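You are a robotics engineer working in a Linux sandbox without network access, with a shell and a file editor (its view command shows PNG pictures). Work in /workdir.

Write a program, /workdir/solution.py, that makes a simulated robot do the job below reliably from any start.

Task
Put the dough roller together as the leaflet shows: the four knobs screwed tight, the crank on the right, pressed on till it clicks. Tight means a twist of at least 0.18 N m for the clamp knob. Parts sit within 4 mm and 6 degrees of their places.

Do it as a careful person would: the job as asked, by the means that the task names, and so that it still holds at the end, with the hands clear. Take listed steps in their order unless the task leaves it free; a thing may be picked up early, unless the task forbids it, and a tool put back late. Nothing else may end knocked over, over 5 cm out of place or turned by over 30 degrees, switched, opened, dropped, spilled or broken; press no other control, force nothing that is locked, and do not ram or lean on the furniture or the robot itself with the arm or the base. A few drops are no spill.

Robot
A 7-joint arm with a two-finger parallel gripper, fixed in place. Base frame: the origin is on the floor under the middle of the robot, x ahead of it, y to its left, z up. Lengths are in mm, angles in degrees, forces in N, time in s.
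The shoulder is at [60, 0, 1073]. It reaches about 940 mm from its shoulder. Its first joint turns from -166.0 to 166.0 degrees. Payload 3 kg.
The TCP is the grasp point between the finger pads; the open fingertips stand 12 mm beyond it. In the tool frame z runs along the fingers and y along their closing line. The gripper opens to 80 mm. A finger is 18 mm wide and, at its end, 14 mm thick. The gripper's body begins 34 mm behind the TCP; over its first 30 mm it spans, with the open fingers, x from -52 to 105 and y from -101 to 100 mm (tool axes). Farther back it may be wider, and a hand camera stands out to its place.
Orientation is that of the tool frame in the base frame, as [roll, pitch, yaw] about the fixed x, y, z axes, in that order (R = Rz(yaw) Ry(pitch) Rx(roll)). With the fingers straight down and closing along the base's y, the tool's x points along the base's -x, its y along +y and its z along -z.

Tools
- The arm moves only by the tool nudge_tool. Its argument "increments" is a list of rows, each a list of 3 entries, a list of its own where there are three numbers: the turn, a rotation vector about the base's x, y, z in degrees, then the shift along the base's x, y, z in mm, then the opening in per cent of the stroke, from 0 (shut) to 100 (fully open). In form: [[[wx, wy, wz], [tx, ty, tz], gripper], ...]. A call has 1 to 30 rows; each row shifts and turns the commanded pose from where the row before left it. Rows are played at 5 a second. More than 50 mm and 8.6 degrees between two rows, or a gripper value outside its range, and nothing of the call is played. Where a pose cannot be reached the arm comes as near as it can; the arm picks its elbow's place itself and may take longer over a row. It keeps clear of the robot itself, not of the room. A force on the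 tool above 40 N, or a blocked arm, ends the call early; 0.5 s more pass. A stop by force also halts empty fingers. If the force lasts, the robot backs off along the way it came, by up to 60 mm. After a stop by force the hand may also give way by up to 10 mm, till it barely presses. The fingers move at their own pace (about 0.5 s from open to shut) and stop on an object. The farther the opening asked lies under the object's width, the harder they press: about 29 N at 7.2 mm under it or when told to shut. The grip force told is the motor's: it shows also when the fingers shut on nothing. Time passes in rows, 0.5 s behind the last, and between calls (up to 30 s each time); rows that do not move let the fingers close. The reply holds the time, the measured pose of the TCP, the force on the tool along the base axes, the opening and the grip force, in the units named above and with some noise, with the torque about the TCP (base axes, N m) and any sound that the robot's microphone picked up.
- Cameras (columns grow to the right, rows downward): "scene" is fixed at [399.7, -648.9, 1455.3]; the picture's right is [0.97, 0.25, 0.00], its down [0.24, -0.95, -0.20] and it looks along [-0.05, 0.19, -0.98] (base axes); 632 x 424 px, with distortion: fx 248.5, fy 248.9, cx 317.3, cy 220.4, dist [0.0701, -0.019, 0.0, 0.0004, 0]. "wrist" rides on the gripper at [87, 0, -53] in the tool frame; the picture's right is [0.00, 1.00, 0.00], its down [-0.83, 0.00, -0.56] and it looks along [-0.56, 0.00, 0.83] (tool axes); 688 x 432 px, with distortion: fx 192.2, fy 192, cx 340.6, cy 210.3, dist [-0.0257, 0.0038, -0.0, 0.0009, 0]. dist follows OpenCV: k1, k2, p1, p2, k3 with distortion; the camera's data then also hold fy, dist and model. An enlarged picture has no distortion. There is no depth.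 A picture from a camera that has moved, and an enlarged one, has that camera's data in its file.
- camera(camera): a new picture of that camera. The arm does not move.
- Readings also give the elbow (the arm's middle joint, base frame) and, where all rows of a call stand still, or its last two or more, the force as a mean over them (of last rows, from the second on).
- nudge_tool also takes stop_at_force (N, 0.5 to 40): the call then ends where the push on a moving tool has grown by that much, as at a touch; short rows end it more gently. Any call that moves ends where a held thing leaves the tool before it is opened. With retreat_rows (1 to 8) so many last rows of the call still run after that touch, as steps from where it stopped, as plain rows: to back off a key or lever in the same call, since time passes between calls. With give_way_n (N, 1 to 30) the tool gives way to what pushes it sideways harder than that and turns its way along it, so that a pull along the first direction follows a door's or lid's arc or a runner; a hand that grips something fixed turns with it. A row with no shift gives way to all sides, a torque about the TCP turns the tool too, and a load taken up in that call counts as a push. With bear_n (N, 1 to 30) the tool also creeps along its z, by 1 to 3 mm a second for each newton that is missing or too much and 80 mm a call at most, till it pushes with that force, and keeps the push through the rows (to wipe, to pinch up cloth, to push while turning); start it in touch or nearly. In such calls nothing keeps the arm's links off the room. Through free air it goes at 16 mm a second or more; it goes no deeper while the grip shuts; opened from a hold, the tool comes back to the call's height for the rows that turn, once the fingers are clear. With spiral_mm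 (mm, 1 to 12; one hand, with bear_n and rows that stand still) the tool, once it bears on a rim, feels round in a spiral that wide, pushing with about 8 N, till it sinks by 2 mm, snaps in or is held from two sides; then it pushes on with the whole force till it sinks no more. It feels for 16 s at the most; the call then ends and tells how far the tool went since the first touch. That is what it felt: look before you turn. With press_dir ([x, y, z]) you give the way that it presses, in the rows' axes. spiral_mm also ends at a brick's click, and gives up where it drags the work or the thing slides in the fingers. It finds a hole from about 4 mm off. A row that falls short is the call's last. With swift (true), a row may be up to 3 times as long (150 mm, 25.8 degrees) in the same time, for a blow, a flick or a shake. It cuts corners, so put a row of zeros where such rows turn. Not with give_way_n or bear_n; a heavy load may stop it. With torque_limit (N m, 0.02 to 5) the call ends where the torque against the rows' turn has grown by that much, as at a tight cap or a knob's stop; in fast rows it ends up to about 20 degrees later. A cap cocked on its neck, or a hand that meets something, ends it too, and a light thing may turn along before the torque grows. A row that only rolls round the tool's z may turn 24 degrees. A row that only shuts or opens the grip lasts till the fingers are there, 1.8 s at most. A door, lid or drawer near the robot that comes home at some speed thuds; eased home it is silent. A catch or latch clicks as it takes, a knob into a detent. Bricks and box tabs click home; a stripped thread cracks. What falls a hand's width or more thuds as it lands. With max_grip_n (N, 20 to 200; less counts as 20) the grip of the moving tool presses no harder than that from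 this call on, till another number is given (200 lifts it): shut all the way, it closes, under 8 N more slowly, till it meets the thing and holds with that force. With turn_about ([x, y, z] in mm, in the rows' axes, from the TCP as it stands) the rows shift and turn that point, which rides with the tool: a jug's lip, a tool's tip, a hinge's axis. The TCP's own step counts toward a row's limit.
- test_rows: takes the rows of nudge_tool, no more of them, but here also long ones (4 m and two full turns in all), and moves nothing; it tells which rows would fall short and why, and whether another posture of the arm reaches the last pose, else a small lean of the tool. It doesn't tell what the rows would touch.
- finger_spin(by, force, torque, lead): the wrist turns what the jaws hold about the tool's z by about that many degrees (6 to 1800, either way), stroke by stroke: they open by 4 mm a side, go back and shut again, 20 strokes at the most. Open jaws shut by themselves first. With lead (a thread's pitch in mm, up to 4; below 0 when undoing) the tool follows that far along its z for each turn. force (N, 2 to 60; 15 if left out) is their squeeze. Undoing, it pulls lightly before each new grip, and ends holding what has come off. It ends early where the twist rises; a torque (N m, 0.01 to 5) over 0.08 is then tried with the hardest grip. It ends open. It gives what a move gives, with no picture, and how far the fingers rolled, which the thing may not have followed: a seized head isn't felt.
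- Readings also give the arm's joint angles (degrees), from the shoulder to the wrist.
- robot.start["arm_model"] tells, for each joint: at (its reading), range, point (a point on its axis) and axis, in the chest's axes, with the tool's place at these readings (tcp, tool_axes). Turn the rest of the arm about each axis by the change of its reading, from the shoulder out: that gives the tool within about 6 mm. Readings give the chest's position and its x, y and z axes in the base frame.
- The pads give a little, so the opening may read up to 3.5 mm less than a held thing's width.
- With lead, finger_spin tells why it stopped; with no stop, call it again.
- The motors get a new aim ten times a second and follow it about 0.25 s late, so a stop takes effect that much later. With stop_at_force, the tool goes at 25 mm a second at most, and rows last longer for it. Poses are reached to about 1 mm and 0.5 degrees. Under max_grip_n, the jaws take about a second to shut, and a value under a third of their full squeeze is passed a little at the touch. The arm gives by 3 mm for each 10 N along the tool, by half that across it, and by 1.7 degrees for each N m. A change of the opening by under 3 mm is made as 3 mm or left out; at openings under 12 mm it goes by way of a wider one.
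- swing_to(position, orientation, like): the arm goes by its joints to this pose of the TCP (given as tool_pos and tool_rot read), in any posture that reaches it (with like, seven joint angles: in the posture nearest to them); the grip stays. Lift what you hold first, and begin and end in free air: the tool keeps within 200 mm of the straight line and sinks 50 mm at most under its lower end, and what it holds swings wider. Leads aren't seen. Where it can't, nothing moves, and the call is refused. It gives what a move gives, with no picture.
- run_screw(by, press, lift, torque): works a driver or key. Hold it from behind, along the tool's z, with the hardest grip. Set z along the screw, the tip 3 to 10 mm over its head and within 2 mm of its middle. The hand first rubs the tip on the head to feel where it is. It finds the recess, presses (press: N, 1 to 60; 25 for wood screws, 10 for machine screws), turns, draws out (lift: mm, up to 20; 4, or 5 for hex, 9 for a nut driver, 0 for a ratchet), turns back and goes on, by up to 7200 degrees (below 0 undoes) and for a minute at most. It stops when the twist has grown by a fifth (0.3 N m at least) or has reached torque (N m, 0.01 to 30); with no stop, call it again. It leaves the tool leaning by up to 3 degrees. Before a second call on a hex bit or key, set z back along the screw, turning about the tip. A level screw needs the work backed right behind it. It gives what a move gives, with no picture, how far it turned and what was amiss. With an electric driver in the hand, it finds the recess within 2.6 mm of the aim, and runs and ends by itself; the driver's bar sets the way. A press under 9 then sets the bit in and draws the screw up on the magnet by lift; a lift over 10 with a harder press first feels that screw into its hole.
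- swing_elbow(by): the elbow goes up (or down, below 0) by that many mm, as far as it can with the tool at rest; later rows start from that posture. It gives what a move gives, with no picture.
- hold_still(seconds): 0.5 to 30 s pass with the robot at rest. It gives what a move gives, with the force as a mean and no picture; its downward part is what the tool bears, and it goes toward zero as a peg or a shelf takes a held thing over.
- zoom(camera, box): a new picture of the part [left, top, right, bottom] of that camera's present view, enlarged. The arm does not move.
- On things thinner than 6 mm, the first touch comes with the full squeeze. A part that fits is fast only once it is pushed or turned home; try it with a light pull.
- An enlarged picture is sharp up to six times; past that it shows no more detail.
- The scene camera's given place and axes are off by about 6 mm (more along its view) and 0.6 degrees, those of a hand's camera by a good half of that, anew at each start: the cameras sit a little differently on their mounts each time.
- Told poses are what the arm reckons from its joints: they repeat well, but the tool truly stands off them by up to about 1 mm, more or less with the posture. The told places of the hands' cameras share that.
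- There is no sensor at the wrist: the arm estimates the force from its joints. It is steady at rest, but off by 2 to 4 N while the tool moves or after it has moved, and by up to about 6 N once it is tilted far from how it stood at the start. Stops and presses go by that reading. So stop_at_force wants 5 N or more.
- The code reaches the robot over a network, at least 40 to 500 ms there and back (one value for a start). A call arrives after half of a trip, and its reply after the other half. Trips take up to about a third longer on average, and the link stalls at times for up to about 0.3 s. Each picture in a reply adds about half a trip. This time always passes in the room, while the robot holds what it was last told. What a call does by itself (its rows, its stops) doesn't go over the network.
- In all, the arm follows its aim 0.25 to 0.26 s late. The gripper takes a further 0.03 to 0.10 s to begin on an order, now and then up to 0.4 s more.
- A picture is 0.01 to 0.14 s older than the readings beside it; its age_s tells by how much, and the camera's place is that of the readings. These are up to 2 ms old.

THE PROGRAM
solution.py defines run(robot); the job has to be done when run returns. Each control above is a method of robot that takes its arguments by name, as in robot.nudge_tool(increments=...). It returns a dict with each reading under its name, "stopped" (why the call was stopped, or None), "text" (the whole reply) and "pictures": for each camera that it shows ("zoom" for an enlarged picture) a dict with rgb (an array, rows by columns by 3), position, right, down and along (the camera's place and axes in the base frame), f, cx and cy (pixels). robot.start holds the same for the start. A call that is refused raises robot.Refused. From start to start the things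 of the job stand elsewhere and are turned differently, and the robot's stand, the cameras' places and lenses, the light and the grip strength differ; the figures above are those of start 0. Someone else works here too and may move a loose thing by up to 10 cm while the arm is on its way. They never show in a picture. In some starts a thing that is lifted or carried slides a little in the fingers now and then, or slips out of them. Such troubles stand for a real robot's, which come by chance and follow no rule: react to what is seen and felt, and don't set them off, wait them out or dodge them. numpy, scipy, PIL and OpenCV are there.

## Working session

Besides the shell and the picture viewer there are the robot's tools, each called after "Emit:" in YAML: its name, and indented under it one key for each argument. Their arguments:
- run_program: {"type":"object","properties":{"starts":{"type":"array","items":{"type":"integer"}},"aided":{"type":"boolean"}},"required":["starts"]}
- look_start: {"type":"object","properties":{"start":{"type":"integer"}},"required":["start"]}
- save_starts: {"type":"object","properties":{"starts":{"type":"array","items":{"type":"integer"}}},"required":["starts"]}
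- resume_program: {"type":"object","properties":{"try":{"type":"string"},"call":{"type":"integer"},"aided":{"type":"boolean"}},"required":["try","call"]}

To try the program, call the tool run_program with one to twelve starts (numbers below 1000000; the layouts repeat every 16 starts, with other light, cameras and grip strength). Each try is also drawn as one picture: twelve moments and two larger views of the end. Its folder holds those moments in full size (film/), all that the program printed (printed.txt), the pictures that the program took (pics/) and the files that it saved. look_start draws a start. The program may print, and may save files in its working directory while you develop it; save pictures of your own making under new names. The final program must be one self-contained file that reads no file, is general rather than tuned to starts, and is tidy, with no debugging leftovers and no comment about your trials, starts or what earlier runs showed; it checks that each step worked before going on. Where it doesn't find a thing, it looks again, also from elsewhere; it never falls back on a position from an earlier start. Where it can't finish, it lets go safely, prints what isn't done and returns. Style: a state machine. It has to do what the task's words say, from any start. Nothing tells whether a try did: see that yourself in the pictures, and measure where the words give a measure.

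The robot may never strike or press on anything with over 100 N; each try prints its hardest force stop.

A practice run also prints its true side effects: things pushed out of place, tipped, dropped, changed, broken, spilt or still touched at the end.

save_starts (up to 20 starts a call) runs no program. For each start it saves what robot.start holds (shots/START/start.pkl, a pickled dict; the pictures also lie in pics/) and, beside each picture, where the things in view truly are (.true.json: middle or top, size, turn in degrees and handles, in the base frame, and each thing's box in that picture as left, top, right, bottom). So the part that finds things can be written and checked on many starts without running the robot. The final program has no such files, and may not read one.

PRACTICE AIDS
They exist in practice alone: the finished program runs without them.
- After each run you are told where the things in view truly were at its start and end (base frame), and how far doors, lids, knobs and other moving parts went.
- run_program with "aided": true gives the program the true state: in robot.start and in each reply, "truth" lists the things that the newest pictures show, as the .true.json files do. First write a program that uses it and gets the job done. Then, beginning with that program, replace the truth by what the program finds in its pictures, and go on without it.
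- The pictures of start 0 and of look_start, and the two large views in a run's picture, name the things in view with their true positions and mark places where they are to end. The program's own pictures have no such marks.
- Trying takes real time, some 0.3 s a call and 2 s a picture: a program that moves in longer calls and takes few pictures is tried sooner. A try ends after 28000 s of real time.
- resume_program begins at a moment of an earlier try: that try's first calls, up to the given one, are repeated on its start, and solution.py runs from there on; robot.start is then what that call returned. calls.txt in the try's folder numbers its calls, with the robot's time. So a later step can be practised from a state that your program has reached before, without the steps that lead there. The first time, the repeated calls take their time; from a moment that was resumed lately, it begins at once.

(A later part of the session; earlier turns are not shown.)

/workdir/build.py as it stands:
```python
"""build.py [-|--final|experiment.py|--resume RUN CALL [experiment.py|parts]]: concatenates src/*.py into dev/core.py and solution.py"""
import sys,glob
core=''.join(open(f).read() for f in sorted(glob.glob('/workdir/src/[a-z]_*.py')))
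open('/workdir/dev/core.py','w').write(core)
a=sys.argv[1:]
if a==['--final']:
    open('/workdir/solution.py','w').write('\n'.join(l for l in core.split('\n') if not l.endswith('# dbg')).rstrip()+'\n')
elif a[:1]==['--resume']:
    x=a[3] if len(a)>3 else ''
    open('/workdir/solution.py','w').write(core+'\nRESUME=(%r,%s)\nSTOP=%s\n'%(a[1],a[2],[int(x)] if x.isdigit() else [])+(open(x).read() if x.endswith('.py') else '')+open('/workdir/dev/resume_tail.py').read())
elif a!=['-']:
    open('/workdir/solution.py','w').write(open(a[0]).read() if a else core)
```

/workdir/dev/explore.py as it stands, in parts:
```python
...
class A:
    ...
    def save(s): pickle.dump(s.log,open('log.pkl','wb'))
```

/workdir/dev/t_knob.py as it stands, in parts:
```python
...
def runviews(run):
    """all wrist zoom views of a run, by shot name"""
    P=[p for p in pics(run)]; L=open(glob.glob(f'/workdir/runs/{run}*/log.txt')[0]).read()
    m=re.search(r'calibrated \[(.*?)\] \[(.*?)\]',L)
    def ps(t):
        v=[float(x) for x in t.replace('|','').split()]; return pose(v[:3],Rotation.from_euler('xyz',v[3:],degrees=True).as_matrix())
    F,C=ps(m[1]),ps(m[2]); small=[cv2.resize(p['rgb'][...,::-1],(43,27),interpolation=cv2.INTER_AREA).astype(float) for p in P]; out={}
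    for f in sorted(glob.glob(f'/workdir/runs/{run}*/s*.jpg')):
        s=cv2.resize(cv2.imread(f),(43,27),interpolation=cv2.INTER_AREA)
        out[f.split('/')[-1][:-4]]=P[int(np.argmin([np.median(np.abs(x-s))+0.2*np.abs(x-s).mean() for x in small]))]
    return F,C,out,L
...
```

Emit:
run_program:
  starts: [48,49,50,51,52,53,54,55]
  aided: false

```text
start 48: the program ran to its end; ended at 1426 s after 547 calls; force stops 0; side effects: none; picture: runs/045_start48/film.png
truly, at the start (base frame, mm): roller frame middle [440.0, -440.0, 812.0], turned -34.0 degrees; drive roller middle [698.0, -292.0, 768.0], turned -124.0 degrees; plain roller middle [735.0, -221.0, 768.0], turned -124.0 degrees; tall bearing block middle [345.0, -602.0, 769.0], turned 80.0 degrees; top bearing block middle [274.0, -528.0, 758.0], turned -141.0 degrees; tall bearing block middle [352.0, -728.0, 769.0], turned 115.0 degrees; top bearing block middle [225.0, -552.0, 758.0], turned -105.0 degrees; clamp knob middle [197.0, -602.0, 758.0], turned -135.0 degrees; clamp knob middle [159.0, -640.0, 758.0], turned -135.0 degrees; clamp knob middle [273.0, -651.0, 758.0], turned -180.0 degrees; clamp knob middle [200.0, -681.0, 758.0], turned -135.0 degrees; crank middle [241.0, -718.0, 759.0], turned 149.0 degrees
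truly, at the end (base frame, mm): roller frame middle [440.0, -440.0, 812.0], turned -34.0 degrees; drive roller middle [446.0, -444.0, 815.0], turned -124.0 degrees; plain roller middle [441.0, -440.0, 857.0], turned 56.0 degrees; tall bearing block middle [367.0, -390.0, 836.0], turned 146.0 degrees; top bearing block middle [367.0, -390.0, 867.0], turned -35.0 degrees; tall bearing block middle [513.0, -489.0, 836.0], turned 146.0 degrees; top bearing block middle [513.0, -489.0, 867.0], turned -34.0 degrees; clamp knob middle [497.0, -512.0, 887.0], turned -180.0 degrees; clamp knob middle [352.0, -413.0, 887.0], turned 121.0 degrees; clamp knob middle [528.0, -467.0, 887.0], turned -104.0 degrees; clamp knob middle [382.0, -368.0, 887.0], turned -56.0 degrees; crank middle [552.0, -520.0, 788.0], turned -124.0 degrees; parts board middle [283.0, -651.0, 751.0], turned -135.0 degrees; leaflet middle [841.0, -607.0, 873.0], turned -135.0 degrees
Setback: the crank has slipped out of the fingers
The dough roller is assembled.

start 49: the program ran to its end; ended at 1485 s after 638 calls; force stops 0; side effects: none; picture: runs/045_start49/film.png
truly, at the start (base frame, mm): roller frame middle [153.0, 430.0, 812.0], turned -19.0 degrees; drive roller middle [-148.0, 499.0, 768.0], turned 15.0 degrees; plain roller middle [-223.0, 470.0, 768.0], turned 15.0 degrees; tall bearing block middle [388.0, 593.0, 761.0], turned 84.0 degrees; top bearing block middle [443.0, 505.0, 758.0], turned 25.0 degrees; tall bearing block middle [338.0, 481.0, 769.0], turned 143.0 degrees; top bearing block middle [384.0, 381.0, 758.0], turned 167.0 degrees; clamp knob middle [446.0, 358.0, 758.0], turned 4.0 degrees; clamp knob middle [513.0, 341.0, 758.0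], turned -72.0 degrees; clamp knob middle [438.0, 431.0, 758.0], turned -95.0 degrees; clamp knob middle [496.0, 420.0, 758.0], turned 4.0 degrees; crank middle [532.0, 549.0, 752.0], turned 135.0 degrees; parts board middle [413.0, 451.0, 751.0], turned 4.0 degrees
truly, at the end (base frame, mm): roller frame middle [152.0, 430.0, 812.0], turned -19.0 degrees; drive roller middle [160.0, 428.0, 815.0], turned 71.0 degrees; plain roller middle [151.0, 430.0, 857.0], turned -108.0 degrees; tall bearing block middle [236.0, 402.0, 836.0], turned 161.0 degrees; top bearing block middle [236.0, 402.0, 867.0], turned 161.0 degrees; tall bearing block middle [69.0, 458.0, 836.0], turned -18.0 degrees; top bearing block middle [68.0, 458.0, 867.0], turned 162.0 degrees; clamp knob middle [60.0, 433.0, 887.0], turned -48.0 degrees; clamp knob middle [244.0, 428.0, 887.0], turned 103.0 degrees; clamp knob middle [227.0, 377.0, 887.0], turned -44.0 degrees; clamp knob middle [78.0, 484.0, 887.0], turned 60.0 degrees; crank middle [284.0, 389.0, 788.0], turned 71.0 degrees; leaflet middle [43.0, 839.0, 873.0], turned -2.0 degrees; parts board middle [413.0, 451.0, 751.0], turned 4.0 degrees
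truly, parts that move: kitchen light switch slides from 0 (shut) to 4 (open) mm: -0 at the start, -0 to -0 on the way, -0 at the end
Setback: the frame can't be measured
Setback: the tall block has slipped out of the fingers
Setback: the tall block has slipped out of the fingers
Setback: the knob has moved
The dough roller is assembled.

start 50: the program ran to its end; ended at 1598 s after 589 calls; force stops 0; side effects: none; picture: runs/045_start50/film.png
truly, at the start (base frame, mm): roller frame middle [440.0, 429.0, 812.0], turned -48.0 degrees; drive roller middle [312.0, 633.0, 768.0], turned -42.0 degrees; plain roller middle [246.0, 679.0, 768.0], turned -42.0 degrees; tall bearing block middle [745.0, 264.0, 769.0], turned -44.0 degrees; top bearing block middle [587.0, 262.0, 758.0], turned -45.0 degrees; tall bearing block middle [774.0, 368.0, 766.0], turned -15.0 degrees; top bearing block middle [645.0, 327.0, 758.0], turned -95.0 degrees; clamp knob middle [640.0, 134.0, 758.0], turned -126.0 degrees; clamp knob middle [709.0, 130.0, 758.0], turned -91.0 degrees; clamp knob middle [699.0, 283.0, 758.0], turned -82.0 degrees; clamp knob middle [759.0, 147.0, 750.0], turned 48.0 degrees; crank middle [808.0, 252.0, 759.0], turned -127.0 degrees; roller cradle middle [282.0, 660.0, 747.0], turned -42.0 degrees
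truly, at the end (base frame, mm): roller frame middle [440.0, 428.0, 812.0], turned -48.0 degrees; drive roller middle [445.0, 422.0, 815.0], turned 42.0 degrees; plain roller middle [439.0, 428.0, 857.0], turned -138.0 degrees; tall bearing block middle [381.0, 493.0, 836.0], turned 132.0 degrees; top bearing block middle [498.0, 362.0, 867.0], turned -48.0 degrees; tall bearing block middle [499.0, 363.0, 836.0], turned -48.0 degrees; top bearing block middle [381.0, 494.0, 867.0], turned 132.0 degrees; clamp knob middle [518.0, 380.0, 887.0], turned -122.0 degrees; clamp knob middle [478.0, 344.0, 887.0], turned 131.0 degrees; clamp knob middle [401.0, 511.0, 887.0], turned 84.0 degrees; clamp knob middle [361.0, 475.0, 887.0], turned -121.0 degrees; crank middle [535.0, 327.0, 788.0], turned 42.0 degrees; leaflet middle [749.0, 740.0, 873.0], turned -45.0 degrees; roller cradle middle [283.0, 660.0, 747.0], turned -42.0 degrees; parts board middle [686.0, 247.0, 751.0], turned -45.0 degrees
Setback: the fingers didn't close on the top block
Setback: the top block isn't home
Setback: the top block isn't home
Setback: the knob didn't catch the thread
The dough roller is assembled.

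start 51: the program ran to its end; ended at 1521 s after 542 calls; force stops 0; side effects: none; picture: runs/045_start51/film.png
truly, at the start (base frame, mm): roller frame middle [559.0, 29.0, 812.0], turned 114.0 degrees; drive roller middle [601.0, 306.0, 768.0], turned -86.0 degrees; plain roller middle [586.0, 386.0, 768.0], turned -86.0 degrees; tall bearing block middle [761.0, -219.0, 765.0], turned 142.0 degrees; top bearing block middle [550.0, -180.0, 758.0], turned -90.0 degrees; tall bearing block middle [701.0, -295.0, 769.0], turned 83.0 degrees; top bearing block middle [570.0, -239.0, 758.0], turned -75.0 degrees; clamp knob middle [515.0, -286.0, 758.0], turned -90.0 degrees; clamp knob middle [515.0, -340.0, 758.0], turned -90.0 degrees; clamp knob middle [573.0, -286.0, 758.0], turned -90.0 degrees; clamp knob middle [573.0, -340.0, 758.0], turned -90.0 degrees; crank middle [727.0, -359.0, 755.0], turned -122.0 degrees; parts board middle [610.0, -260.0, 751.0], turned -90.0 degrees
truly, at the end (base frame, mm): roller frame middle [559.0, 28.0, 812.0], turned 114.0 degrees; drive roller middle [555.0, 36.0, 815.0], turned -156.0 degrees; plain roller middle [559.0, 28.0, 857.0], turned -156.0 degrees; tall bearing block middle [523.0, 109.0, 836.0], turned 114.0 degrees; top bearing block middle [594.0, -53.0, 867.0], turned -66.0 degrees; tall bearing block middle [595.0, -51.0, 836.0], turned 114.0 degrees; top bearing block middle [522.0, 109.0, 867.0], turned -66.0 degrees; clamp knob middle [619.0, -41.0, 887.0], turned -125.0 degrees; clamp knob middle [498.0, 98.0, 887.0], turned 71.0 degrees; clamp knob middle [570.0, -63.0, 887.0], turned -31.0 degrees; clamp knob middle [547.0, 120.0, 887.0], turned -47.0 degrees;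 crank middle [498.0, 153.0, 788.0], turned -156.0 degrees; leaflet middle [996.0, 69.0, 873.0], turned -84.0 degrees; parts board middle [610.0, -260.0, 751.0], turned -90.0 degrees; roller cradle middle [600.0, 346.0, 747.0], turned -86.0 degrees
truly, parts that move: kitchen light switch slides from 0 (shut) to 4 (open) mm: -0 at the start, -0 to -0 on the way, -0 at the end
Setback: the fingers met something at the knob
The dough roller is assembled.

start 52: the program ran to its end; ended at 1442 s after 563 calls; force stops 0; side effects: none; picture: runs/045_start52/film.png
truly, at the start (base frame, mm): roller frame middle [359.0, 354.0, 812.0], turned -49.0 degrees; drive roller middle [185.0, 587.0, 768.0], turned -55.0 degrees; plain roller middle [132.0, 648.0, 768.0], turned -55.0 degrees; tall bearing block middle [575.0, 250.0, 769.0], turned 70.0 degrees; top bearing block middle [478.0, 228.0, 758.0], turned -41.0 degrees; tall bearing block middle [652.0, 319.0, 769.0], turned -164.0 degrees; top bearing block middle [520.0, 192.0, 758.0], turned -41.0 degrees; clamp knob middle [544.0, 121.0, 758.0], turned -40.0 degrees; clamp knob middle [577.0, 97.0, 758.0], turned -41.0 degrees; clamp knob middle [586.0, 172.0, 758.0], turned -124.0 degrees; clamp knob middle [661.0, 168.0, 758.0], turned 45.0 degrees; crank middle [674.0, 204.0, 757.0], turned -12.0 degrees; parts board middle [578.0, 221.0, 751.0], turned -41.0 degrees
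truly, at the end (base frame, mm): roller frame middle [359.0, 354.0, 812.0], turned -49.0 degrees; drive roller middle [364.0, 348.0, 815.0], turned 41.0 degrees; plain roller middle [358.0, 355.0, 857.0], turned 41.0 degrees; tall bearing block middle [417.0, 287.0, 836.0], turned 131.0 degrees; top bearing block middle [416.0, 288.0, 867.0], turned -49.0 degrees; tall bearing block middle [301.0, 420.0, 836.0], turned 131.0 degrees; top bearing block middle [301.0, 421.0, 867.0], turned -49.0 degrees; clamp knob middle [437.0, 305.0, 887.0], turned -7.0 degrees; clamp knob middle [396.0, 269.0, 887.0], turned -108.0 degrees; clamp knob middle [321.0, 438.0, 887.0], turned -38.0 degrees; clamp knob middle [281.0, 403.0, 887.0], turned -11.0 degrees; crank middle [449.0, 250.0, 788.0], turned 45.0 degrees; parts board middle [578.0, 221.0, 751.0], turned -41.0 degrees; leaflet middle [566.0, 778.0, 873.0], turned -48.0 degrees
truly, parts that move: kitchen light switch slides from 0 (shut) to 4 (open) mm: -0 at the start, -0 to -0 on the way, -0 at the end
Setback: the tall block has slipped out of the fingers
Setback: the tall block has moved
The dough roller is assembled.

start 53: the program ran to its end; ended at 1033 s after 632 calls; force stops 0; side effects: none; picture: runs/045_start53/film.png
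truly, at the start (base frame, mm): roller frame middle [620.0, -30.0, 812.0], turned -97.0 degrees; drive roller middle [595.0, 193.0, 768.0], turned -82.0 degrees; plain roller middle [574.0, 271.0, 768.0], turned -82.0 degrees; tall bearing block middle [697.0, -266.0, 769.0], turned -95.0 degrees; top bearing block middle [556.0, -296.0, 758.0], turned -82.0 degrees; tall bearing block middle [658.0, -377.0, 769.0], turned 33.0 degrees; top bearing block middle [618.0, -267.0, 758.0], turned -176.0 degrees; clamp knob middle [509.0, -350.0, 758.0], turned 3.0 degrees; clamp knob middle [515.0, -440.0, 758.0], turned -90.0 degrees; clamp knob middle [573.0, -386.0, 758.0], turned -90.0 degrees; clamp knob middle [625.0, -454.0, 758.0], turned 33.0 degrees; crank middle [720.0, -443.0, 756.0], turned -121.0 degrees; parts board middle [610.0, -360.0, 751.0], turned -90.0 degrees
truly, at the end (base frame, mm): roller frame middle [620.0, -30.0, 812.0], turned -97.0 degrees; drive roller middle [619.0, -40.0, 815.0], turned 173.0 degrees; plain roller middle [620.0, -31.0, 857.0], turned 174.0 degrees; tall bearing block middle [630.0, 57.0, 836.0], turned 83.0 degrees; top bearing block middle [630.0, 57.0, 867.0], turned -97.0 degrees; tall bearing block middle [610.0, -117.0, 836.0], turned 83.0 degrees; top bearing block middle [611.0, -117.0, 872.0], turned 84.0 degrees; clamp knob middle [509.0, -350.0, 758.0], turned 3.0 degrees; clamp knob middle [515.0, -440.0, 758.0], turned -90.0 degrees; clamp knob middle [573.0, -386.0, 758.0], turned -90.0 degrees; clamp knob middle [625.0, -454.0, 758.0], turned 33.0 degrees; crank middle [720.0, -443.0, 756.0], turned -121.0 degrees; leaflet middle [978.0, -88.0, 873.0], turned -90.0 degrees; roller cradle middle [590.0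, 233.0, 747.0], turned -81.0 degrees
Setback: the top block has slipped out of the fingers
Setback: the top block isn't home
Setback: the top block sits badly
Setback: there is no way to take the top block
Setback: there is no way to take the top block
Setback: the top block sits badly
Setback: there is no way to take the top block
Setback: the top block sits badly
Setback: there is no way to take the top block
Setback: there is no way to take the top block
Setback: there is no way to take the top block
Setback: there is no way to take the top block
Setback: there is no way to take the top block
Setback: the top block sits badly
Setback: there is no way to take the top block
Not done: fitting 1 x top block, fitting 4 x knob, fitting 1 x crank.

start 54: the program ran to its end; ended at 1475 s after 573 calls; force stops 0; side effects: none; picture: runs/045_start54/film.png
truly, at the start (base frame, mm): roller frame middle [460.0, -390.0, 812.0], turned -158.0 degrees; drive roller middle [670.0, -260.0, 768.0], turned -133.0 degrees; plain roller middle [717.0, -195.0, 768.0], turned -133.0 degrees; tall bearing block middle [240.0, -657.0, 769.0], turned 40.0 degrees; top bearing block middle [290.0, -530.0, 758.0], turned -96.0 degrees; tall bearing block middle [327.0, -752.0, 765.0], turned 90.0 degrees; top bearing block middle [223.0, -555.0, 758.0], turned -135.0 degrees; clamp knob middle [162.0, -566.0, 758.0], turned -135.0 degrees; clamp knob middle [114.0, -610.0, 758.0], turned -56.0 degrees; clamp knob middle [289.0, -637.0, 758.0], turned 106.0 degrees; clamp knob middle [165.0, -646.0, 758.0], turned -135.0 degrees; crank middle [235.0, -709.0, 784.0], turned -45.0 degrees; parts board middle [247.0, -615.0, 751.0], turned -135.0 degrees
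truly, at the end (base frame, mm): roller frame middle [459.0, -389.0, 812.0], turned -158.0 degrees; drive roller middle [452.0, -392.0, 815.0], turned -68.0 degrees; plain roller middle [460.0, -388.0, 857.0], turned 112.0 degrees; tall bearing block middle [541.0, -356.0, 836.0], turned -158.0 degrees; top bearing block middle [378.0, -421.0, 867.0], turned 22.0 degrees; tall bearing block middle [378.0, -421.0, 836.0], turned -158.0 degrees; top bearing block middle [540.0, -356.0, 867.0], turned 22.0 degrees; clamp knob middle [551.0, -382.0, 887.0], turned 146.0 degrees; clamp knob middle [531.0, -331.0, 887.0], turned 72.0 degrees; clamp knob middle [368.0, -397.0, 887.0], turned -98.0 degrees; clamp knob middle [388.0, -447.0, 887.0], turned -106.0 degrees; crank middle [331.0, -441.0, 788.0], turned -68.0 degrees; leaflet middle [800.0, -594.0, 873.0], turned -141.0 degrees; roller cradle middle [697.0, -232.0, 747.0], turned -133.0 degrees
Setback: the fingers didn't close on the top block
Setback: the top block isn't home
Setback: the top block isn't home
The dough roller is assembled.

start 55: the program ran to its end; ended at 1564 s after 571 calls; force stops 0; side effects: none; picture: runs/045_start55/film.png
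truly, at the start (base frame, mm): roller frame middle [519.0, -430.0, 812.0], turned 51.0 degrees; drive roller middle [735.0, -265.0, 768.0], turned -140.0 degrees; plain roller middle [790.0, -206.0, 768.0], turned -140.0 degrees; tall bearing block middle [421.0, -605.0, 769.0], turned -56.0 degrees; top bearing block middle [368.0, -552.0, 758.0], turned -135.0 degrees; tall bearing block middle [488.0, -748.0, 748.0], turned -136.0 degrees; top bearing block middle [329.0, -590.0, 758.0], turned -135.0 degrees; clamp knob middle [268.0, -602.0, 758.0], turned -135.0 degrees; clamp knob middle [202.0, -638.0, 758.0], turned -16.0 degrees; clamp knob middle [309.0, -643.0, 758.0], turned -135.0 degrees; clamp knob middle [237.0, -707.0, 750.0], turned -57.0 degrees; crank middle [301.0, -778.0, 752.0], turned -11.0 degrees; roller cradle middle [766.0, -239.0, 747.0], turned -140.0 degrees
truly, at the end (base frame, mm): roller frame middle [518.0, -429.0, 812.0], turned 51.0 degrees; drive roller middle [523.0, -423.0, 815.0], turned 141.0 degrees; plain roller middle [517.0, -430.0, 857.0], turned 141.0 degrees; tall bearing block middle [573.0, -361.0, 836.0], turned 51.0 degrees; top bearing block middle [573.0, -361.0, 867.0], turned 51.0 degrees; tall bearing block middle [463.0, -499.0, 836.0], turned 51.0 degrees; top bearing block middle [463.0, -498.0, 867.0], turned -128.0 degrees; clamp knob middle [594.0, -377.0, 887.0], turned 98.0 degrees; clamp knob middle [485.0, -515.0, 887.0], turned 158.0 degrees; clamp knob middle [442.0, -481.0, 887.0], turned 117.0 degrees; clamp knob middle [552.0, -344.0, 887.0], turned -75.0 degrees; crank middle [602.0, -320.0, 788.0], turned 141.0 degrees; leaflet middle [917.0, -633.0, 873.0], turned -143.0 degrees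; parts board middle [354.0, -651.0, 751.0], turned -135.0 degrees; roller cradle middle [765.0, -241.0, 747.0], turned -140.0 degrees
truly, parts that move: kitchen light switch slides from 0 (shut) to 4 (open) mm: -0 at the start, -0 to -0 on the way, -0 at the end
Setback: the top block has moved
The dough roller is assembled.
```

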